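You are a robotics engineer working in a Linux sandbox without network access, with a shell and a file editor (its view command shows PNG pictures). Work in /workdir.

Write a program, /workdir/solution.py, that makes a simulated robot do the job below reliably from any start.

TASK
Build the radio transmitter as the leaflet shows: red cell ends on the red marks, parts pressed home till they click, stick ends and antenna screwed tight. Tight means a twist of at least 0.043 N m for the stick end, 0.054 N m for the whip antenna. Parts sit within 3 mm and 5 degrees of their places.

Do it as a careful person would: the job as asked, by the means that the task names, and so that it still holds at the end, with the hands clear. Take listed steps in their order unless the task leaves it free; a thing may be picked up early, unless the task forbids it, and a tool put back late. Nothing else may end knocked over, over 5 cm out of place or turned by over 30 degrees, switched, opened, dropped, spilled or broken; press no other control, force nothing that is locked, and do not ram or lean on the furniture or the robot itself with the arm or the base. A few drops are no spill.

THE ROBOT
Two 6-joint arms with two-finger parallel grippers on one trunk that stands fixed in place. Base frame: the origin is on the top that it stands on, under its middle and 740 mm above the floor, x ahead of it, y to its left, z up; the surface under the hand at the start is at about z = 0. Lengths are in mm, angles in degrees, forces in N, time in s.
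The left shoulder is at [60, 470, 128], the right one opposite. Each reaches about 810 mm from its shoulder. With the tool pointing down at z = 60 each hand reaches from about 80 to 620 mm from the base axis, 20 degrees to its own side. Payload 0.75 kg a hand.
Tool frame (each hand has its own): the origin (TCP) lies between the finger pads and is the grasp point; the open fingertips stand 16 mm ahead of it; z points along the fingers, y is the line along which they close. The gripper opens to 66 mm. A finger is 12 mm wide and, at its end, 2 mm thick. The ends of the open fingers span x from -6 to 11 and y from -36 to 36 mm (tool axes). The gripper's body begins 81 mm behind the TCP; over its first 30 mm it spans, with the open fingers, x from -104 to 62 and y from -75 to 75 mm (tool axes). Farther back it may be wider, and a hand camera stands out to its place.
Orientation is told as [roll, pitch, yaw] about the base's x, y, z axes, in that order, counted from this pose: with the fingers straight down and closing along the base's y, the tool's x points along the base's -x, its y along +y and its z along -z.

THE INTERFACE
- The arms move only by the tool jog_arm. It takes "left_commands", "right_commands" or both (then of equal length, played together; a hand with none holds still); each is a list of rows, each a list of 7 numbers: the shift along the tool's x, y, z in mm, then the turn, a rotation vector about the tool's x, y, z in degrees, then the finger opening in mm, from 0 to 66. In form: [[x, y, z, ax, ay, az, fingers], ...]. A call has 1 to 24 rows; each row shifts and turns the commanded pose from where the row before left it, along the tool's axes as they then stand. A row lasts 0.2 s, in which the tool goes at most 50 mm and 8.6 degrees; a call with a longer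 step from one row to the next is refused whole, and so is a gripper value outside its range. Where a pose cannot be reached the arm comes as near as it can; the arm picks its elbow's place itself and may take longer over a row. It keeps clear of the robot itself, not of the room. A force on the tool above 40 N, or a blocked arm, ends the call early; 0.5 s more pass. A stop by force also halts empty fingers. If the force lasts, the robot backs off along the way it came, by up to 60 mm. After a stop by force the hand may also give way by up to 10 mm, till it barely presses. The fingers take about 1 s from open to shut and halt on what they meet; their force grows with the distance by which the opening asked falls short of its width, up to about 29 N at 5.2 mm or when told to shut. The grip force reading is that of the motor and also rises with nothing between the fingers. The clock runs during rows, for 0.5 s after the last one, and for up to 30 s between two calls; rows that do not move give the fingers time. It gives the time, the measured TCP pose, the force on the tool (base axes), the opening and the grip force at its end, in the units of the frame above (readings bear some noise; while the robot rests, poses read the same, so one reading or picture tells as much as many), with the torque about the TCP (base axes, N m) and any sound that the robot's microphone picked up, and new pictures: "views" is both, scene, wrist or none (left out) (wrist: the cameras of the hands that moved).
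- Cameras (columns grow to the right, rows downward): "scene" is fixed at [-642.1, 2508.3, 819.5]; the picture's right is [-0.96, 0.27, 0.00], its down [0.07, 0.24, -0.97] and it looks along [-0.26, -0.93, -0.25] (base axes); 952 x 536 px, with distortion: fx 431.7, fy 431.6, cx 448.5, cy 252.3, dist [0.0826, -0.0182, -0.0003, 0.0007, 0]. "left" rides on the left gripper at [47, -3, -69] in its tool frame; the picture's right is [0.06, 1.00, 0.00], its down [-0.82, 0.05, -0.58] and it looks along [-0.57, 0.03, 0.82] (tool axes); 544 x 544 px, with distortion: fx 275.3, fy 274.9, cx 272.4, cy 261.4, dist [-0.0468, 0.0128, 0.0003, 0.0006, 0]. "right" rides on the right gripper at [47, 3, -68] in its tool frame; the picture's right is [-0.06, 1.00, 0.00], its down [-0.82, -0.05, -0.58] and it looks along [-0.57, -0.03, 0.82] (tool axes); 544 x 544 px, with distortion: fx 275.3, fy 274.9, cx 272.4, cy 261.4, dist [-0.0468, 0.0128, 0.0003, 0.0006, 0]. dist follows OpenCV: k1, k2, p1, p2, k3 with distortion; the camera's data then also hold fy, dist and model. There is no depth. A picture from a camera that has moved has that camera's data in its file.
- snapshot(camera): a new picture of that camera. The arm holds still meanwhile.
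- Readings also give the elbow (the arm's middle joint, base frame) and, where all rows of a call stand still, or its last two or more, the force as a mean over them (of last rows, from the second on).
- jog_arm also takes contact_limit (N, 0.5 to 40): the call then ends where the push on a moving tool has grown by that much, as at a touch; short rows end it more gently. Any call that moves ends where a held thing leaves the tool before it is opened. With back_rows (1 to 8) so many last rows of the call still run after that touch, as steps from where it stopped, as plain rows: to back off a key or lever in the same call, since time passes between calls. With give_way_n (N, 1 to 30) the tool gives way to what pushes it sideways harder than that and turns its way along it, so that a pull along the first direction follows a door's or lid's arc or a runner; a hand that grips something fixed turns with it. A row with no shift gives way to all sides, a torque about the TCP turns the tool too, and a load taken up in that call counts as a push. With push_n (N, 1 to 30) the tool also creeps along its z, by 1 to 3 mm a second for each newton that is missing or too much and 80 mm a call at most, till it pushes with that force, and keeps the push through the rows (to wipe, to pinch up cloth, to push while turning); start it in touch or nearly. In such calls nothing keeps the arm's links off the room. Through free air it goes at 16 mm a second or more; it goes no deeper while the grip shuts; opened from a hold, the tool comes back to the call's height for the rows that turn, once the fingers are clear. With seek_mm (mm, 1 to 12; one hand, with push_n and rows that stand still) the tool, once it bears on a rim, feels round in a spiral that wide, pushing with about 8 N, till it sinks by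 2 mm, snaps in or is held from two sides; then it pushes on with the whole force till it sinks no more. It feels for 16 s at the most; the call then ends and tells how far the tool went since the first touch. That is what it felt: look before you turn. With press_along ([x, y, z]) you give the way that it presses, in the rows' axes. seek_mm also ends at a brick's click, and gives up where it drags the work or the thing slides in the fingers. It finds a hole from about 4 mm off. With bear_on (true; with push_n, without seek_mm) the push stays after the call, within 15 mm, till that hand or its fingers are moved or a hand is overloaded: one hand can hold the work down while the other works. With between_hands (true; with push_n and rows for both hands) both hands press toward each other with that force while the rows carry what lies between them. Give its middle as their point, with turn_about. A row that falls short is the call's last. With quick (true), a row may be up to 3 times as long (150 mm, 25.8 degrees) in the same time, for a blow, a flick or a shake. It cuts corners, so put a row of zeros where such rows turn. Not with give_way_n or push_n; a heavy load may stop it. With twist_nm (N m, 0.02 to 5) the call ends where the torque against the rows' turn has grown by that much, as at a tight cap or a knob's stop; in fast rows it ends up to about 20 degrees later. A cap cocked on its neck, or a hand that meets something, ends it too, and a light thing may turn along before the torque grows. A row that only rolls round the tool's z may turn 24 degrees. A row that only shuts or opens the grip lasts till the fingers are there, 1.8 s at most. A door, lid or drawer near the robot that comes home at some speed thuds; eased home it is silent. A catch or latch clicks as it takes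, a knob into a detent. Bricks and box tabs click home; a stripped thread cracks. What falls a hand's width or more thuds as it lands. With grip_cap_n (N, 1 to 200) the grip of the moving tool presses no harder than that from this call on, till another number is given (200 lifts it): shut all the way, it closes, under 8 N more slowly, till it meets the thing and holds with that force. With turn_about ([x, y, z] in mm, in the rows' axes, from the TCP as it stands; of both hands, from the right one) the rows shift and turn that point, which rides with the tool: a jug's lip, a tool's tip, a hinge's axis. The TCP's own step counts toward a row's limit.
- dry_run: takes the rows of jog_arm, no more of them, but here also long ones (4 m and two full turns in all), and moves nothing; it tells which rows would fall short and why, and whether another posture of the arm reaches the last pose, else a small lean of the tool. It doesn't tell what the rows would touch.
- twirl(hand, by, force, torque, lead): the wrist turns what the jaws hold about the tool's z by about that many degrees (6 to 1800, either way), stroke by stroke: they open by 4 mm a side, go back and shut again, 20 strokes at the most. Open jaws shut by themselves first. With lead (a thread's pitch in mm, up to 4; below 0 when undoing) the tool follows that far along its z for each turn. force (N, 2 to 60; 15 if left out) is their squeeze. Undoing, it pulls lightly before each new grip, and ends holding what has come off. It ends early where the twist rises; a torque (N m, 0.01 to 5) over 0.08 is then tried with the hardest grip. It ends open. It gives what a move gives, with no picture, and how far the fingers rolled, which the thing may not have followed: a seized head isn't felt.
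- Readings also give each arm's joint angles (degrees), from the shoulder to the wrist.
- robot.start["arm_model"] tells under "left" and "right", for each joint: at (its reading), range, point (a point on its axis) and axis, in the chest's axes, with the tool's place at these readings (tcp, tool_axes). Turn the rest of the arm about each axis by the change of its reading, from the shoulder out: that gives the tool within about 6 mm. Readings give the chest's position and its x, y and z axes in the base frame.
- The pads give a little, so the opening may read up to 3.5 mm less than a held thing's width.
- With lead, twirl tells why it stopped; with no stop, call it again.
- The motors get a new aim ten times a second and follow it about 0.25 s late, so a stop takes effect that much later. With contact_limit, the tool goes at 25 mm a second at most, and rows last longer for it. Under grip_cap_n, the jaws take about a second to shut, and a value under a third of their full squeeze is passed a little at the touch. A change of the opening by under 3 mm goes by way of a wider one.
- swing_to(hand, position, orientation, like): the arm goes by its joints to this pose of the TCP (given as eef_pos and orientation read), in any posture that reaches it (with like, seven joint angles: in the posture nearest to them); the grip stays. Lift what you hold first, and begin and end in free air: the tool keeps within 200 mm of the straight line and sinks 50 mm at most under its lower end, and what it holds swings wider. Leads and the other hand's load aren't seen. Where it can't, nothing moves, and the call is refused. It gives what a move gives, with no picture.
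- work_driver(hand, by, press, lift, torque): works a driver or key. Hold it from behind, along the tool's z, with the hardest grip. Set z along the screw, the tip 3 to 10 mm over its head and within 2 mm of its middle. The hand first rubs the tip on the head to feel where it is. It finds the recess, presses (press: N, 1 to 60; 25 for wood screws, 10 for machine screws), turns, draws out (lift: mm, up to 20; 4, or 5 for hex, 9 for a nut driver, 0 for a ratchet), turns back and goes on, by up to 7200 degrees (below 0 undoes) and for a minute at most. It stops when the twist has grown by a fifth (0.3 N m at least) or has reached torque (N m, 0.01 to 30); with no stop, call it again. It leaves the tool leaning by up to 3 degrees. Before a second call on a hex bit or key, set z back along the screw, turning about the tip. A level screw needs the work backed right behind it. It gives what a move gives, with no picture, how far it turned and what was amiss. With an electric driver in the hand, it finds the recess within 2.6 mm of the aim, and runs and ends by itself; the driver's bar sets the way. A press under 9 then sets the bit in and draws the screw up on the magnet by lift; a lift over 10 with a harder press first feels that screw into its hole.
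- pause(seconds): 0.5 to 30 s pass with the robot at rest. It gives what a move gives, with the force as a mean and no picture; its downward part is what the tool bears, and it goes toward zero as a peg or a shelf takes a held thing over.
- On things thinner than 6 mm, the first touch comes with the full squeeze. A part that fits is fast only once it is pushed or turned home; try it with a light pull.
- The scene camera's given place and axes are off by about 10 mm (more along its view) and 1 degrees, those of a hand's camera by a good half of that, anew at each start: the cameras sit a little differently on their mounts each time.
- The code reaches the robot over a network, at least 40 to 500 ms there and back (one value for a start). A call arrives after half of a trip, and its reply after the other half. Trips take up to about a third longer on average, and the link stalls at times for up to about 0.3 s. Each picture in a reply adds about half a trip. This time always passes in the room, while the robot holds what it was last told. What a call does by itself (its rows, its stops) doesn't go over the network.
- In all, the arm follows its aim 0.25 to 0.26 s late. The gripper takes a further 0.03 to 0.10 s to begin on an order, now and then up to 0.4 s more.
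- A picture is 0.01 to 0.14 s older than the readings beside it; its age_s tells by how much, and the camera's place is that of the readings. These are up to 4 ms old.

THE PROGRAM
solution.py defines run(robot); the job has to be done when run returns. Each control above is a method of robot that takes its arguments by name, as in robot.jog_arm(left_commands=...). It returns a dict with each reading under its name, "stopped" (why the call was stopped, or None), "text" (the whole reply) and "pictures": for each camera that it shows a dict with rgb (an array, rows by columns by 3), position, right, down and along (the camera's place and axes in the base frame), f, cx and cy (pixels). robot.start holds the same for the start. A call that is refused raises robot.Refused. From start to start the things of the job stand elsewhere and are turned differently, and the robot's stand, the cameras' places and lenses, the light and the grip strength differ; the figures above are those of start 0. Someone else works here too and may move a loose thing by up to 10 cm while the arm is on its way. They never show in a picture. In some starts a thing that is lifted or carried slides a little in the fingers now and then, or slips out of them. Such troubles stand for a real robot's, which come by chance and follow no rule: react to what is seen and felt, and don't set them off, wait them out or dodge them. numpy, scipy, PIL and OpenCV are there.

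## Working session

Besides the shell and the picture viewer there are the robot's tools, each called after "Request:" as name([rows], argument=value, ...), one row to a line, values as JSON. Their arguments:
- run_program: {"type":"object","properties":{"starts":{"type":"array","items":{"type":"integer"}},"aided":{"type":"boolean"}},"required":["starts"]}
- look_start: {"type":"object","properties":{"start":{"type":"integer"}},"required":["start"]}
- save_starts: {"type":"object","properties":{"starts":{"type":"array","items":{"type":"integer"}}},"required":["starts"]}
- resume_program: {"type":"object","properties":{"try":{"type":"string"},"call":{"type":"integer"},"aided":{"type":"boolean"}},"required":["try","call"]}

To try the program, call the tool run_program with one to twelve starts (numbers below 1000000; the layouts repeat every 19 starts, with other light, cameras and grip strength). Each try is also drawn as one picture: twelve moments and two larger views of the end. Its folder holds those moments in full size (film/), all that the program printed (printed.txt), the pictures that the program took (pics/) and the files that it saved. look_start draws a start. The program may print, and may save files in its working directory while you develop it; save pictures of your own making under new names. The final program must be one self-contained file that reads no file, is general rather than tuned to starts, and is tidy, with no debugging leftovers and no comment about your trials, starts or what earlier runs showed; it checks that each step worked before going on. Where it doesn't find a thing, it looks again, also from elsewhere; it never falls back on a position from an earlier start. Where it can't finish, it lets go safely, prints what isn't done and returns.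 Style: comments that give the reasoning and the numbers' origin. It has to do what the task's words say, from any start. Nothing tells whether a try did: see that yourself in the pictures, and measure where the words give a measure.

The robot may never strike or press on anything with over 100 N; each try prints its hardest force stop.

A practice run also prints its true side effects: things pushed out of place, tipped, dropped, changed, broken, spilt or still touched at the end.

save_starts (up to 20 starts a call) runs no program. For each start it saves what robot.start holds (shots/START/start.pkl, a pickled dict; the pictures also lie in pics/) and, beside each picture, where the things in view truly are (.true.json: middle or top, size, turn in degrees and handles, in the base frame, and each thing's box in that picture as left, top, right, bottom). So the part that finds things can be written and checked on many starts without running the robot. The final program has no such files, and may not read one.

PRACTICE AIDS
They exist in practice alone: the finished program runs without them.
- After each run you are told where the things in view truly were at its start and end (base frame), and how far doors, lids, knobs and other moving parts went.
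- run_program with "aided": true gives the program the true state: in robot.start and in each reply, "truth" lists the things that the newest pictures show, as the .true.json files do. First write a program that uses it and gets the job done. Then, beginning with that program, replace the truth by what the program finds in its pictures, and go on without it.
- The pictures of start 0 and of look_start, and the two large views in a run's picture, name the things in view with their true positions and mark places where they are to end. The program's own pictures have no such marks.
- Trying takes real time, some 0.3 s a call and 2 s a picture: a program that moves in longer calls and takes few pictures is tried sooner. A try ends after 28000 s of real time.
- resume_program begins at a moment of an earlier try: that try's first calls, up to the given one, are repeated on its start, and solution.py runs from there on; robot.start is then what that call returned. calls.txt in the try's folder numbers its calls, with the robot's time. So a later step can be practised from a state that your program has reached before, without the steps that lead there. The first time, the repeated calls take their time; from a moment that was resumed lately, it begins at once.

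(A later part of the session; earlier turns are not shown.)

Request:
run_program(starts=[312,313,314,315,316,317,318,319,320,321])

```text
start 312: the program ran to its end; ended at 1262 s after 507 calls; force stops 0; side effects: none; picture: runs/036_start312/film.png
truly, at the start (base frame, mm): transmitter case middle [324.0, 63.0, 20.0], turned -89.0 degrees; stick gimbal middle [144.0, -57.0, 23.0], turned 106.0 degrees; stick gimbal middle [118.0, 139.0, 23.0], turned 123.0 degrees; screen module middle [273.0, 257.0, 11.0], turned 125.0 degrees; gimbal bezel middle [320.0, 347.0, 8.0], turned 84.0 degrees; stick end middle [412.0, -108.0, 8.0], turned 44.0 degrees; button module middle [506.0, -99.0, 14.0], turned 150.0 degrees; round cell middle [571.0, -265.0, 9.0], turned 138.0 degrees; gimbal bezel middle [415.0, 294.0, 8.0], turned 104.0 degrees; stick end middle [412.0, -215.0, 8.0], turned -8.0 degrees; trim wheel middle [279.0, -188.0, 8.0], turned 46.0 degrees; round cell middle [456.0, -98.0, 9.0], turned -84.0 degrees; battery cover middle [470.0, 128.0, 11.0], turned -79.0 degrees; whip antenna middle [490.0, -190.0, 48.0], turned -90.0 degrees; drone battery middle [290.0, -280.0, 11.0], turned -84.0 degrees; flight controller middle [380.0, -280.0, 4.0], turned -102.0 degrees
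truly, at the end (base frame, mm): transmitter case middle [316.0, 62.0, 20.0], turned -87.0 degrees; stick gimbal middle [323.0, 118.0, 43.0], turned -177.0 degrees; stick gimbal middle [329.0, 6.0, 43.0], turned -177.0 degrees; screen module middle [322.0, 62.0, 31.0], turned -87.0 degrees; gimbal bezel middle [324.0, 118.0, 38.0], turned 3.0 degrees; stick end middle [323.0, 118.0, 66.0], turned 51.0 degrees; button module middle [366.0, 142.0, 33.0], turned -89.0 degrees; trim wheel middle [372.0, 23.0, 38.0], turned -58.0 degrees; gimbal bezel middle [329.0, 7.0, 38.0], turned 93.0 degrees; stick end middle [329.0, 6.0, 66.0], turned 0.0 degrees; button module middle [373.0, -13.0, 34.0], turned -87.0 degrees; trim wheel middle [367.0, 107.0, 38.0], turned 48.0 degrees; battery cover middle [269.0, 60.0, 31.0], turned -87.0 degrees; whip antenna middle [369.0, 65.0, 73.0], turned -54.0 degrees; propeller tube middle [297.0, 475.0, 43.0], turned -90.0 degrees; top deck middle [316.0, -360.0, 16.0], turned -90.0 degrees
The transmitter is built.

start 313: the program ran to its end; ended at 1191 s after 516 calls; force stops 0; side effects: none; picture: runs/036_start313/film.png
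truly, at the start (base frame, mm): transmitter case middle [334.0, 0.0, 20.0], turned -90.0 degrees; stick gimbal middle [276.0, 149.0, 23.0], turned 165.0 degrees; stick gimbal middle [136.0, 18.0, 23.0], turned 136.0 degrees; screen module middle [495.0, 263.0, 11.0], turned 173.0 degrees; gimbal bezel middle [384.0, 205.0, 8.0], turned -6.0 degrees; button module middle [281.0, -283.0, 14.0], turned 15.0 degrees; trim wheel middle [360.0, -171.0, 8.0], turned 21.0 degrees; round cell middle [395.0, -259.0, 9.0], turned 91.0 degrees; gimbal bezel middle [276.0, 345.0, 8.0], turned -178.0 degrees; stick end middle [348.0, -231.0, 8.0], turned 155.0 degrees; button module middle [224.0, -11.0, 14.0], turned 68.0 degrees; trim wheel middle [579.0, -302.0, 8.0], turned 115.0 degrees; round cell middle [167.0, -142.0, 9.0], turned -14.0 degrees; battery cover middle [473.0, -62.0, 11.0], turned -98.0 degrees; whip antenna middle [490.0, -240.0, 48.0], turned -90.0 degrees; drone battery middle [290.0, -330.0, 11.0], turned -84.0 degrees
truly, at the end (base frame, mm): transmitter case middle [324.0, -7.0, 20.0], turned -90.0 degrees; stick gimbal middle [334.0, 48.0, 43.0], turned 90.0 degrees; screen module middle [330.0, -7.0, 31.0], turned -91.0 degrees; gimbal bezel middle [334.0, 49.0, 38.0], turned -90.0 degrees; stick end middle [334.0, 48.0, 66.0], turned -141.0 degrees; button module middle [377.0, 70.0, 33.0], turned -90.0 degrees; gimbal bezel middle [333.0, -63.0, 38.0], turned 90.0 degrees; trim wheel middle [377.0, 34.0, 38.0], turned 55.0 degrees; battery cover middle [276.0, -7.0, 31.0], turned -90.0 degrees; whip antenna middle [377.0, -8.0, 73.0], turned -49.0 degrees; propeller tube middle [297.0, 425.0, 43.0], turned -90.0 degrees; field battery middle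 [225.0, 415.0, 28.0], turned -115.0 degrees; drone battery middle [290.0, -330.0, 11.0], turned -84.0 degrees; top deck middle [316.0, -410.0, 16.0], turned -90.0 degrees; cell checker middle [223.0, 488.0, 30.0], turned -90.0 degrees; field battery middle [295.0, 495.0, 28.0], turned -20.0 degrees
The transmitter is built.

start 314: the program ran to its end; ended at 1143 s after 467 calls; force stops 0; side effects: none; picture: runs/036_start314/film.png
truly, at the start (base frame, mm): transmitter case middle [349.0, 23.0, 20.0], turned -91.0 degrees; stick gimbal middle [456.0, -172.0, 23.0], turned -92.0 degrees; stick gimbal middle [288.0, 215.0, 23.0], turned -155.0 degrees; screen module middle [526.0, 285.0, 11.0], turned 99.0 degrees; gimbal bezel middle [161.0, 191.0, 8.0], turned 67.0 degrees; stick end middle [436.0, -110.0, 8.0], turned 160.0 degrees; button module middle [521.0, -121.0, 14.0], turned 79.0 degrees; trim wheel middle [435.0, 159.0, 8.0], turned -102.0 degrees; round cell middle [175.0, -55.0, 9.0], turned 119.0 degrees; gimbal bezel middle [375.0, 234.0, 8.0], turned -131.0 degrees; stick end middle [538.0, -235.0, 8.0], turned -60.0 degrees; button module middle [108.0, -13.0, 14.0], turned 133.0 degrees; trim wheel middle [225.0, -24.0, 8.0], turned -98.0 degrees; round cell middle [236.0, -257.0, 9.0], turned 162.0 degrees; battery cover middle [489.0, -6.0, 11.0], turned 81.0 degrees; whip antenna middle [490.0, -240.0, 48.0], turned -90.0 degrees
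truly, at the end (base frame, mm): transmitter case middle [342.0, 27.0, 20.0], turned -92.0 degrees; stick gimbal middle [350.0, -30.0, 43.0], turned -2.0 degrees; stick gimbal middle [354.0, 82.0, 43.0], turned 178.0 degrees; screen module middle [348.0, 26.0, 31.0], turned -93.0 degrees; gimbal bezel middle [349.0, -30.0, 38.0], turned 88.0 degrees; stick end middle [350.0, -30.0, 66.0], turned -140.0 degrees; button module middle [391.0, -54.0, 33.0], turned 89.0 degrees; trim wheel middle [396.0, 66.0, 38.0], turned -135.0 degrees; gimbal bezel middle [354.0, 82.0, 38.0], turned 178.0 degrees; stick end middle [354.0, 82.0, 66.0], turned -119.0 degrees; button module middle [398.0, 102.0, 34.0], turned 87.0 degrees; trim wheel middle [393.0, -18.0, 38.0], turned -130.0 degrees; battery cover middle [294.0, 29.0, 31.0], turned 88.0 degrees; whip antenna middle [395.0, 24.0, 73.0], turned -72.0 degrees; propeller tube middle [297.0, 425.0, 43.0], turned -90.0 degrees; field battery middle [225.0, 415.0, 28.0], turned -115.0 degrees
The transmitter is built.

start 315: the program ran to its end; ended at 854 s after 264 calls; force stops 0; side effects: none; picture: runs/036_start315/film.png
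truly, at the start (base frame, mm): transmitter case middle [415.0, 52.0, 20.0], turned -128.0 degrees; stick gimbal middle [388.0, 285.0, 23.0], turned 139.0 degrees; stick gimbal middle [163.0, 48.0, 23.0], turned -119.0 degrees; screen module middle [262.0, 146.0, 11.0], turned -73.0 degrees; gimbal bezel middle [375.0, 411.0, 8.0], turned -71.0 degrees; stick end middle [431.0, -211.0, 8.0], turned -3.0 degrees; button module middle [399.0, -134.0, 14.0], turned -129.0 degrees; trim wheel middle [327.0, 210.0, 8.0], turned 144.0 degrees; round cell middle [221.0, -107.0, 12.0], turned -14.0 degrees; gimbal bezel middle [215.0, 282.0, 8.0], turned -52.0 degrees; stick end middle [438.0, -152.0, 8.0], turned -14.0 degrees; button module middle [183.0, -242.0, 14.0], turned 77.0 degrees; trim wheel middle [358.0, -175.0, 8.0], turned 110.0 degrees; round cell middle [270.0, -210.0, 9.0], turned 62.0 degrees; battery cover middle [203.0, -29.0, 11.0], turned -168.0 degrees; whip antenna middle [490.0, -190.0, 48.0], turned -90.0 degrees
truly, at the end (base frame, mm): transmitter case middle [415.0, 48.0, 20.0], turned -129.0 degrees; stick gimbal middle [388.0, 285.0, 23.0], turned 139.0 degrees; stick gimbal middle [163.0, 48.0, 23.0], turned -119.0 degrees; screen module middle [419.0, 45.0, 31.0], turned -129.0 degrees; gimbal bezel middle [375.0, 411.0, 8.0], turned -71.0 degrees; stick end middle [431.0, -211.0, 8.0], turned -3.0 degrees; button module middle [407.0, -46.0, 34.0], turned -128.0 degrees; trim wheel middle [327.0, 210.0, 8.0], turned 144.0 degrees; round cell middle [221.0, -107.0, 12.0], turned -14.0 degrees; gimbal bezel middle [215.0, 282.0, 8.0], turned -52.0 degrees; stick end middle [438.0, -152.0, 8.0], turned -14.0 degrees; button module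 middle [246.0, 60.0, 8.0], turned -120.0 degrees; trim wheel middle [358.0, -175.0, 8.0], turned 110.0 degrees; round cell middle [270.0, -210.0, 9.0], turned 62.0 degrees; battery cover middle [203.0, -29.0, 11.0], turned -168.0 degrees; whip antenna middle [490.0, -190.0, 48.0], turned -90.0 degrees
Trouble: the button is not where it was.
Trouble: the button is not where it was.
Trouble: the button is not where it was.
Trouble: the button is not where it was.
Trouble: the button is not where it was.
Trouble: the button is not where it was.
Giving up: the step with the button keeps failing.
Not done: button not fitted, wheel not fitted, wheel not fitted, cell not fitted, cell not fitted, cover not fitted, gimbal not fitted, gimbal not fitted, bezel not fitted, bezel not fitted, stick end not fitted, stick end not fitted, antenna not fitted.

start 316: the program ran to its end; ended at 1244 s after 469 calls; force stops 0; side effects: none; picture: runs/036_start316/film.png
truly, at the start (base frame, mm): transmitter case middle [323.0, 109.0, 20.0], turned -91.0 degrees; stick gimbal middle [133.0, 171.0, 23.0], turned -28.0 degrees; stick gimbal middle [423.0, 347.0, 23.0], turned -31.0 degrees; screen module middle [111.0, 252.0, 11.0], turned 169.0 degrees; gimbal bezel middle [306.0, 329.0, 8.0], turned -165.0 degrees; stick end middle [330.0, 241.0, 8.0], turned 87.0 degrees; button module middle [332.0, -134.0, 14.0], turned -92.0 degrees; trim wheel middle [456.0, 275.0, 8.0], turned -164.0 degrees; gimbal bezel middle [275.0, 440.0, 8.0], turned 152.0 degrees; stick end middle [433.0, 44.0, 8.0], turned 111.0 degrees; button module middle [202.0, -84.0, 14.0], turned 51.0 degrees; trim wheel middle [563.0, -177.0, 8.0], turned -70.0 degrees; round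 cell middle [393.0, -33.0, 9.0], turned 179.0 degrees; battery cover middle [474.0, 51.0, 11.0], turned -91.0 degrees; whip antenna middle [490.0, -140.0, 48.0], turned -90.0 degrees; drone battery middle [290.0, -230.0, 11.0], turned -84.0 degrees
truly, at the end (base frame, mm): transmitter case middle [321.0, 112.0, 20.0], turned -91.0 degrees; stick gimbal middle [133.0, 171.0, 23.0], turned -28.0 degrees; stick gimbal middle [423.0, 347.0, 23.0], turned -31.0 degrees; screen module middle [327.0, 112.0, 31.0], turned -91.0 degrees; gimbal bezel middle [306.0, 329.0, 8.0], turned -165.0 degrees; trim wheel middle [374.0, 69.0, 38.0], turned 165.0 degrees; round cell middle [166.0, 94.0, 9.0], turned 90.0 degrees; gimbal bezel middle [275.0, 440.0, 8.0], turned 152.0 degrees; button module middle [373.0, 33.0, 33.0], turned 89.0 degrees; trim wheel middle [177.0, -41.0, 8.0], turned 67.0 degrees; round cell middle [393.0, -33.0, 9.0], turned 179.0 degrees; battery cover middle [474.0, 51.0, 11.0], turned -91.0 degrees; whip antenna middle [490.0, -140.0, 48.0], turned -90.0 degrees; top deck middle [316.0, -310.0, 16.0], turned -90.0 degrees; propeller tube middle [297.0, 525.0, 43.0], turned -90.0 degrees; quadcopter frame middle [365.0, -480.0, 36.0], turned -90.0 degrees
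Trouble: the right arm fell short: stopped in row 21 (right hand): the held thing left the tool; the commanded pose is now the measured one.
Trouble: the wheel does not go into its place.
Trouble: the wheel does not go into its place.
Trouble: the wheel does not go into its place.
Trouble: the wheel does not go into its place.
Trouble: the wheel is not where it was.
Giving up: the step with the wheel keeps failing.
Not done: wheel not fitted, cell not fitted, cell not fitted, cover not fitted, gimbal not fitted, gimbal not fitted, bezel not fitted, bezel not fitted, stick end not fitted, stick end not fitted, antenna not fitted.

start 317: the program ran to its end; ended at 1165 s after 480 calls; force stops 0; side effects: none; picture: runs/036_start317/film.png
truly, at the start (base frame, mm): transmitter case middle [334.0, 0.0, 20.0], turned -90.0 degrees; stick gimbal middle [195.0, 112.0, 23.0], turned 162.0 degrees; stick gimbal middle [177.0, 33.0, 23.0], turned -155.0 degrees; screen module middle [452.0, 182.0, 11.0], turned 2.0 degrees; gimbal bezel middle [353.0, 162.0, 8.0], turned 158.0 degrees; stick end middle [469.0, -279.0, 8.0], turned 107.0 degrees; button module middle [463.0, 60.0, 14.0], turned -122.0 degrees; round cell middle [355.0, -139.0, 9.0], turned 156.0 degrees; gimbal bezel middle [327.0, 243.0, 8.0], turned -76.0 degrees; stick end middle [429.0, 61.0, 8.0], turned -74.0 degrees; button module middle [434.0, -250.0, 14.0], turned 46.0 degrees; trim wheel middle [234.0, -290.0, 8.0], turned -93.0 degrees; round cell middle [124.0, -121.0, 9.0], turned 66.0 degrees; battery cover middle [473.0, -133.0, 11.0], turned -107.0 degrees; whip antenna middle [490.0, -240.0, 48.0], turned -90.0 degrees; drone battery middle [290.0, -330.0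, 11.0], turned -84.0 degrees
truly, at the end (base frame, mm): transmitter case middle [328.0, -2.0, 20.0], turned -92.0 degrees; stick gimbal middle [340.0, 53.0, 43.0], turned 177.0 degrees; screen module middle [334.0, -2.0, 32.0], turned -92.0 degrees; gimbal bezel middle [340.0, 53.0, 38.0], turned 88.0 degrees; button module middle [384.0, 74.0, 33.0], turned -93.0 degrees; trim wheel middle [383.0, 38.0, 38.0], turned -5.0 degrees; gimbal bezel middle [336.0, -59.0, 38.0], turned -92.0 degrees; stick end middle [340.0, 53.0, 66.0], turned -164.0 degrees; battery cover middle [280.0, 0.0, 31.0], turned -92.0 degrees; propeller tube middle [297.0, 425.0, 43.0], turned -90.0 degrees; field battery middle [225.0, 415.0, 28.0], turned -115.0 degrees; drone battery middle [290.0, -330.0, 11.0], turned -84.0 degrees; top deck middle [316.0, -410.0, 16.0], turned -90.0 degrees; cell checker middle [223.0, 488.0, 30.0], turned -90.0 degrees; field battery middle [295.0, 495.0, 28.0], turned -20.0 degrees; flight controller middle [380.0, -330.0, 4.0], turned -102.0 degrees
Trouble: the wheel is not where it was.
The transmitter is built.

start 318: the program ran to its end; ended at 1451 s after 581 calls; force stops 0; side effects: none; picture: runs/036_start318/film.png
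truly, at the start (base frame, mm): transmitter case middle [377.0, 77.0, 20.0], turned -82.0 degrees; stick gimbal middle [354.0, 386.0, 23.0], turned 58.0 degrees; stick gimbal middle [208.0, 202.0, 23.0], turned -146.0 degrees; screen module middle [473.0, 248.0, 11.0], turned 87.0 degrees; gimbal bezel middle [247.0, 363.0, 8.0], turned -89.0 degrees; stick end middle [492.0, 31.0, 8.0], turned -129.0 degrees; button module middle [449.0, -117.0, 14.0], turned -10.0 degrees; trim wheel middle [381.0, 218.0, 8.0], turned -32.0 degrees; round cell middle [197.0, -79.0, 9.0], turned 120.0 degrees; gimbal bezel middle [168.0, 278.0, 8.0], turned 78.0 degrees; stick end middle [625.0, -162.0, 8.0], turned 163.0 degrees; button module middle [486.0, -5.0, 14.0], turned -77.0 degrees; trim wheel middle [506.0, -219.0, 8.0], turned -125.0 degrees; round cell middle [359.0, -159.0, 9.0], turned 107.0 degrees; battery cover middle [218.0, 58.0, 11.0], turned -73.0 degrees; whip antenna middle [490.0, -140.0, 48.0], turned -90.0 degrees
truly, at the end (base frame, mm): transmitter case middle [363.0, 81.0, 20.0], turned -85.0 degrees; stick gimbal middle [378.0, 27.0, 43.0], turned 5.0 degrees; stick gimbal middle [367.0, 138.0, 43.0], turned -174.0 degrees; screen module middle [369.0, 82.0, 31.0], turned -85.0 degrees; gimbal bezel middle [367.0, 138.0, 38.0], turned -175.0 degrees; stick end middle [378.0, 27.0, 66.0], turned -148.0 degrees; button module middle [423.0, 9.0, 33.0], turned 97.0 degrees; trim wheel middle [412.0, 128.0, 38.0], turned -56.0 degrees; gimbal bezel middle [378.0, 27.0, 38.0], turned 96.0 degrees; stick end middle [367.0, 138.0, 66.0], turned 147.0 degrees; button module middle [408.0, 164.0, 33.0], turned -87.0 degrees; trim wheel middle [420.0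, 45.0, 38.0], turned -88.0 degrees; battery cover middle [315.0, 77.0, 31.0], turned -85.0 degrees; whip antenna middle [416.0, 86.0, 73.0], turned -83.0 degrees; top deck middle [316.0, -310.0, 16.0], turned -90.0 degrees; propeller tube middle [297.0, 525.0, 43.0], turned -90.0 degrees
Trouble: the cell is not where it was.
Trouble: a pose is out of reach.
The transmitter is built.

start 319: the program ran to its end; ended at 1484 s after 558 calls; force stops 0; side effects: none; picture: runs/036_start319/film.png
truly, at the start (base frame, mm): transmitter case middle [199.0, 58.0, 20.0], turned -158.0 degrees; stick gimbal middle [209.0, 213.0, 23.0], turned 151.0 degrees; stick gimbal middle [357.0, 206.0, 23.0], turned -10.0 degrees; screen module middle [153.0, 285.0, 11.0], turned 162.0 degrees; gimbal bezel middle [288.0, 213.0, 8.0], turned -177.0 degrees; stick end middle [362.0, -142.0, 8.0], turned -40.0 degrees; button module middle [402.0, -50.0, 14.0], turned -72.0 degrees; trim wheel middle [408.0, -162.0, 8.0], turned 64.0 degrees; round cell middle [249.0, -201.0, 9.0], turned -143.0 degrees; gimbal bezel middle [435.0, 288.0, 8.0], turned -62.0 degrees; button module middle [407.0, 4.0, 14.0], turned -3.0 degrees; trim wheel middle [483.0, -119.0, 8.0], turned -48.0 degrees; round cell middle [535.0, -241.0, 9.0], turned -11.0 degrees; battery cover middle [479.0, 71.0, 11.0], turned -77.0 degrees; whip antenna middle [490.0, -190.0, 48.0], turned -90.0 degrees; drone battery middle [290.0, -280.0, 11.0], turned -84.0 degrees
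truly, at the end (base frame, mm): transmitter case middle [201.0, 52.0, 20.0], turned -159.0 degrees; stick gimbal middle [257.0, 63.0, 43.0], turned 21.0 degrees; stick gimbal middle [152.0, 23.0, 43.0], turned 21.0 degrees; screen module middle [203.0, 47.0, 31.0], turned -159.0 degrees; gimbal bezel middle [153.0, 23.0, 38.0], turned -69.0 degrees; stick end middle [257.0, 63.0, 66.0], turned 15.0 degrees; trim wheel middle [259.0, 18.0, 38.0], turned 115.0 degrees; gimbal bezel middle [257.0, 63.0, 38.0], turned -158.0 degrees; button module middle [293.0, 31.0, 35.0], turned 21.0 degrees; trim wheel middle [181.0, -12.0, 38.0], turned 3.0 degrees; battery cover middle [184.0, 97.0, 31.0], turned -159.0 degrees; whip antenna middle [220.0, 3.0, 73.0], turned -95.0 degrees; propeller tube middle [297.0, 475.0, 43.0], turned -90.0 degrees; top deck middle [316.0, -360.0, 16.0], turned -90.0 degrees; field battery middle [225.0, 465.0, 28.0], turned -115.0 degrees; drone battery middle [290.0, -280.0, 11.0], turned -84.0 degrees
Trouble: the cell is not where it was.
Trouble: a pose is out of reach.
The transmitter is built.

start 320: the program ran to its end; ended at 1179 s after 474 calls; force stops 0; side effects: none; picture: runs/036_start320/film.png
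truly, at the start (base frame, mm): transmitter case middle [237.0, 7.0, 20.0], turned 13.0 degrees; stick gimbal middle [227.0, 227.0, 23.0], turned -31.0 degrees; stick gimbal middle [455.0, -85.0, 23.0], turned -131.0 degrees; screen module middle [463.0, 370.0, 11.0], turned -34.0 degrees; gimbal bezel middle [411.0, 255.0, 8.0], turned 55.0 degrees; stick end middle [460.0, 150.0, 8.0], turned 36.0 degrees; button module middle [442.0, -158.0, 14.0], turned 86.0 degrees; trim wheel middle [321.0, -222.0, 8.0], turned -37.0 degrees; round cell middle [329.0, 169.0, 9.0], turned 26.0 degrees; gimbal bezel middle [197.0, 353.0, 8.0], turned 68.0 degrees; button module middle [554.0, -268.0, 14.0], turned -49.0 degrees; trim wheel middle [258.0, -205.0, 8.0], turned -71.0 degrees; round cell middle [171.0, -161.0, 9.0], turned 152.0 degrees; battery cover middle [381.0, -18.0, 11.0], turned -91.0 degrees; whip antenna middle [490.0, -190.0, 48.0], turned -90.0 degrees; drone battery middle [290.0, -280.0, 11.0], turned -84.0 degrees
truly, at the end (base frame, mm): transmitter case middle [234.0, 8.0, 20.0], turned 14.0 degrees; stick gimbal middle [286.0, 31.0, 43.0], turned 14.0 degrees; stick gimbal middle [178.0, 4.0, 43.0], turned 14.0 degrees; screen module middle [233.0, 14.0, 31.0], turned 14.0 degrees; gimbal bezel middle [177.0, 5.0, 38.0], turned 104.0 degrees; stick end middle [286.0, 31.0, 66.0], turned 60.0 degrees; button module middle [297.0, 78.0, 33.0], turned -166.0 degrees; trim wheel middle [262.0, 70.0, 38.0], turned 8.0 degrees; gimbal bezel middle [286.0, 31.0, 38.0], turned 104.0 degrees; button module middle [146.0, 41.0, 34.0], turned 14.0 degrees; trim wheel middle [181.0, 50.0, 38.0], turned -57.0 degrees; battery cover middle [246.0, -38.0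, 31.0], turned -166.0 degrees; whip antenna middle [221.0, 60.0, 73.0], turned -98.0 degrees; propeller tube middle [297.0, 475.0, 43.0], turned -90.0 degrees; top deck middle [316.0, -360.0, 16.0], turned -90.0 degrees; field battery middle [225.0, 465.0, 28.0], turned -115.0 degrees
The transmitter is built.

start 321: the program ran to its end; ended at 1498 s after 594 calls; force stops 0; side effects: none; picture: runs/036_start321/film.png
truly, at the start (base frame, mm): transmitter case middle [352.0, -13.0, 20.0], turned -96.0 degrees; stick gimbal middle [312.0, 209.0, 23.0], turned 30.0 degrees; stick gimbal middle [413.0, 249.0, 23.0], turned 174.0 degrees; screen module middle [461.0, 314.0, 11.0], turned 89.0 degrees; gimbal bezel middle [98.0, 148.0, 8.0], turned 31.0 degrees; stick end middle [499.0, -189.0, 8.0], turned -146.0 degrees; button module middle [405.0, -181.0, 14.0], turned 42.0 degrees; trim wheel middle [225.0, 82.0, 8.0], turned -173.0 degrees; round cell middle [183.0, 31.0, 9.0], turned -83.0 degrees; gimbal bezel middle [459.0, 175.0, 8.0], turned -76.0 degrees; stick end middle [369.0, -164.0, 8.0], turned -137.0 degrees; button module middle [509.0, 35.0, 14.0], turned 112.0 degrees; trim wheel middle [376.0, -232.0, 8.0], turned -155.0 degrees; round cell middle [164.0, -123.0, 9.0], turned -172.0 degrees; battery cover middle [464.0, 19.0, 11.0], turned -90.0 degrees; whip antenna middle [490.0, -240.0, 48.0], turned -90.0 degrees
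truly, at the end (base frame, mm): transmitter case middle [351.0, -11.0, 20.0], turned -99.0 degrees; stick gimbal middle [371.0, 43.0, 43.0], turned -9.0 degrees; stick gimbal middle [352.0, -67.0, 43.0], turned 171.0 degrees; screen module middle [357.0, -12.0, 31.0], turned -100.0 degrees; gimbal bezel middle [371.0, 43.0, 38.0], turned -10.0 degrees; stick end middle [371.0, 43.0, 66.0], turned 6.0 degrees; button module middle [391.0, -97.0, 34.0], turned 80.0 degrees; trim wheel middle [411.0, 22.0, 38.0], turned -153.0 degrees; gimbal bezel middle [352.0, -68.0, 38.0], turned -99.0 degrees; button module middle [417.0, 57.0, 34.0], turned 78.0 degrees; battery cover middle [304.0, -3.0, 31.0], turned -100.0 degrees; whip antenna middle [404.0, -20.0, 73.0], turned -29.0 degrees; propeller tube middle [297.0, 425.0, 43.0], turned -90.0 degrees; field battery middle [225.0, 415.0, 28.0], turned -115.0 degrees; drone battery middle [290.0, -330.0, 11.0], turned -84.0 degrees; top deck middle [316.0, -410.0, 16.0], turned -90.0 degrees
Trouble: a pose is out of reach.
The transmitter is built.
```

```bash
cd /workdir && ls runs/036_start315 && cat runs/036_start315/printed.txt && cut -c1-220 runs/036_start315/calls.txt | sed -n 40,140p
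```

```text
calls.txt
film
film.png
pics
printed.txt
solution.py
Trouble: the button is not where it was.
Trouble: the button is not where it was.
Trouble: the button is not where it was.
Trouble: the button is not where it was.
Trouble: the button is not where it was.
Trouble: the button is not where it was.
Giving up: the step with the button keeps failing.
Not done: button not fitted, wheel not fitted, wheel not fitted, cell not fitted, cell not fitted, cover not fitted, gimbal not fitted, gimbal not fitted, bezel not fitted, bezel not fitted, stick end not fitted, stick end not fitted, antenna not fitted.
40 116.1 s jog_arm
41 119.4 s jog_arm
42 122.2 s jog_arm
43 124.8 s jog_arm
44 128.2 s jog_arm
45 130.8 s jog_arm
46 148.2 s jog_arm
47 152.2 s jog_arm
48 154.5 s jog_arm
49 156.2 s jog_arm
50 157.6 s jog_arm
51 158.7 s jog_arm
52 160.8 s jog_arm
53 165.2 s jog_arm
54 167.2 s jog_arm
55 168.9 s jog_arm
56 170.9 s jog_arm
57 172.6 s jog_arm
58 173.5 s jog_arm
59 175.5 s jog_arm
60 177.4 s jog_arm
61 179.3 s jog_arm
62 180.4 s jog_arm
63 181.8 s jog_arm
64 188.0 s jog_arm
65 191.9 s jog_arm
66 195.9 s jog_arm
67 198.0 s jog_arm
68 199.9 s jog_arm
69 201.5 s jog_arm
70 202.7 s jog_arm
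71 205.2 s jog_arm
72 208.4 s jog_arm
73 210.4 s jog_arm
74 212.7 s jog_arm
75 214.5 s jog_arm
76 216.2 s jog_arm
77 217.9 s jog_arm
78 218.8 s jog_arm
79 220.8 s jog_arm
80 222.7 s jog_arm
81 223.8 s jog_arm
82 225.2 s jog_arm
83 229.6 s jog_arm
84 233.0 s jog_arm
85 235.1 s jog_arm
86 236.9 s jog_arm
87 238.4 s jog_arm
88 239.5 s jog_arm
89 241.5 s jog_arm
90 245.5 s jog_arm
91 247.5 s jog_arm
92 249.2 s jog_arm
93 251.1 s jog_arm
94 252.6 s jog_arm
95 255.0 s jog_arm
96 258.6 s jog_arm
97 262.3 s jog_arm
98 264.1 s jog_arm
99 267.0 s jog_arm
100 270.6 s jog_arm
101 273.2 s jog_arm
102 276.5 s jog_arm
103 279.3 s jog_arm
104 281.9 s jog_arm
105 285.1 s jog_arm
106 287.7 s jog_arm
107 289.6 s jog_arm
108 292.2 s jog_arm
109 294.9 s jog_arm
110 298.1 s jog_arm
111 300.9 s jog_arm
112 303.5 s jog_arm
113 306.9 s jog_arm
114 309.7 s jog_arm
115 322.9 s jog_arm
116 329.4 s jog_arm
117 332.3 s jog_arm
118 333.9 s jog_arm
119 339.6 s jog_arm
120 341.3 s jog_arm
121 344.9 s jog_arm
122 347.5 s jog_arm
123 350.7 s jog_arm
124 353.5 s jog_arm
125 356.1 s jog_arm
126 359.6 s jog_arm
127 362.2 s jog_arm
128 363.9 s jog_arm
129 366.0 s jog_arm
130 368.6 s jog_arm
131 371.8 s jog_arm
132 374.6 s jog_arm
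133 377.2 s jog_arm
134 380.7 s jog_arm
135 383.3 s jog_arm
136 396.6 s jog_arm
137 398.6 s jog_arm
138 401.2 s jog_arm
139 404.4 s jog_arm
140 407.3 s jog_arm
```

View /workdir/runs/036_start315/film.png

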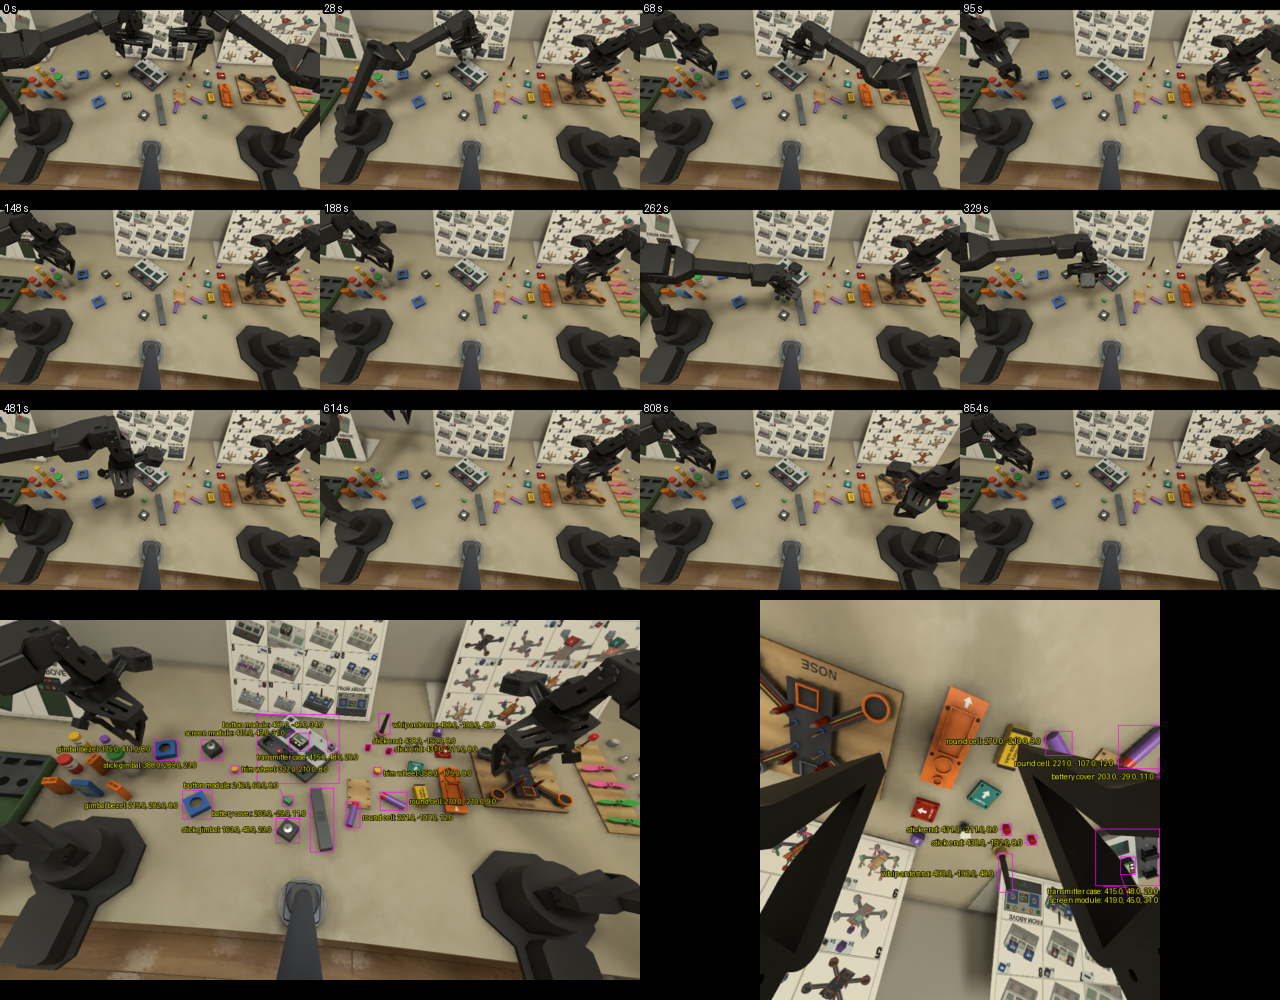

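```bash
cd /workdir && ls src dev && wc -l src/* && cat dev/build.sh dev/mkres.sh dev/final.sh
```

```text
dev:
aims.py
ba0.py
blk.py
build.sh
c102.py
case0.py
case1.py
case2.py
case3.py
cells.py
chk.py
cl0.py
core.py
cs.py
cs2.py
cs3.py
cs4.py
cs5.py
cs6.py
ed.py
ends.py
ez.py
ez2.py
final.sh
final_027.py
final_030.py
final_035.py
fing0.py
fing1.py
fr0.py
fr1.py
fr2.py
full.py
gaps.py
held.py
held2.py
held3.py
held4.py
hov.py
hv2.py
kin0.py
kin1.py
lay.py
lg.sh
lib0.py
lib1.py
miss.py
mkres.sh
mont.py
ms.py
ms2.py
mv.py
mv2.py
part.sh
parts0.py
proxy.py
res.py
res2.py
res3.py
scr.py
scz.py
see.py
see2.py
slips.py
slips2.py
src_v1
src_v2
src_v3
src_v4
src_v5
src_v6
src_v7
src_v8
st.py
sv.py
sv2.py
sv3.py
t1.py
t10.py
t11.py
t12.py
t13.py
t14.py
t15.py
t16.py
t17.py
t18.py
t2.py
t3.py
t4.py
t5.py
t6.py
t7.py
t8.py
t9.py
tr.py
vis0.py
x1.py
x10.py
x2.py
x3.py
x4.py
x5.py
x6.py
x7.py
x8.py
xlib.py

src:
a_geometry.py
b_vision.py
c_shapes.py
d_chain.py
e_arm.py
f_survey.py
g_table.py
h_plan.py
i_hand.py
j_job.py
   118 src/a_geometry.py
   315 src/b_vision.py
   243 src/c_shapes.py
   132 src/d_chain.py
   249 src/e_arm.py
   115 src/f_survey.py
   169 src/g_table.py
   163 src/h_plan.py
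   324 src/i_hand.py
   251 src/j_job.py
  2079 total
#!/bin/bash
# usage: build.sh experiment.py [python lines]   (development wrapper: the program is loaded as module "prog")
cd /workdir; B=builds/b$(date +%d%H%M%S).py; (cat src/[a-y]_*.py dev/proxy.py; echo "$2"; cat $1) > $B; python -m py_compile $B || exit 1
cat > solution.py <<F
import importlib.util,sys
spec=importlib.util.spec_from_file_location('prog','/workdir/$B');m=importlib.util.module_from_spec(spec);sys.modules['prog']=m;spec.loader.exec_module(m)
run=m.run
F
#!/bin/bash
bash /workdir/dev/build.sh dev/${3:-res.py} "RUN,CALL='$1',$2"
#!/bin/bash
# the single-file program: the sources without their development lines
cd /workdir; python - <<'P'
import glob,re
s="\n\n".join(open(f).read().strip("\n")+"\n" for f in sorted(glob.glob('src/[a-y]_*.py')))
s="".join(l for l in s.splitlines(True) if not l.rstrip().endswith("# DEV"))
open('solution.py','w').write(s)
P
python -m py_compile solution.py; grep -n -E "say\(|keep\(|PROXY|DEV" solution.py; wc solution.py; awk 'length>120' solution.py | wc -l
```

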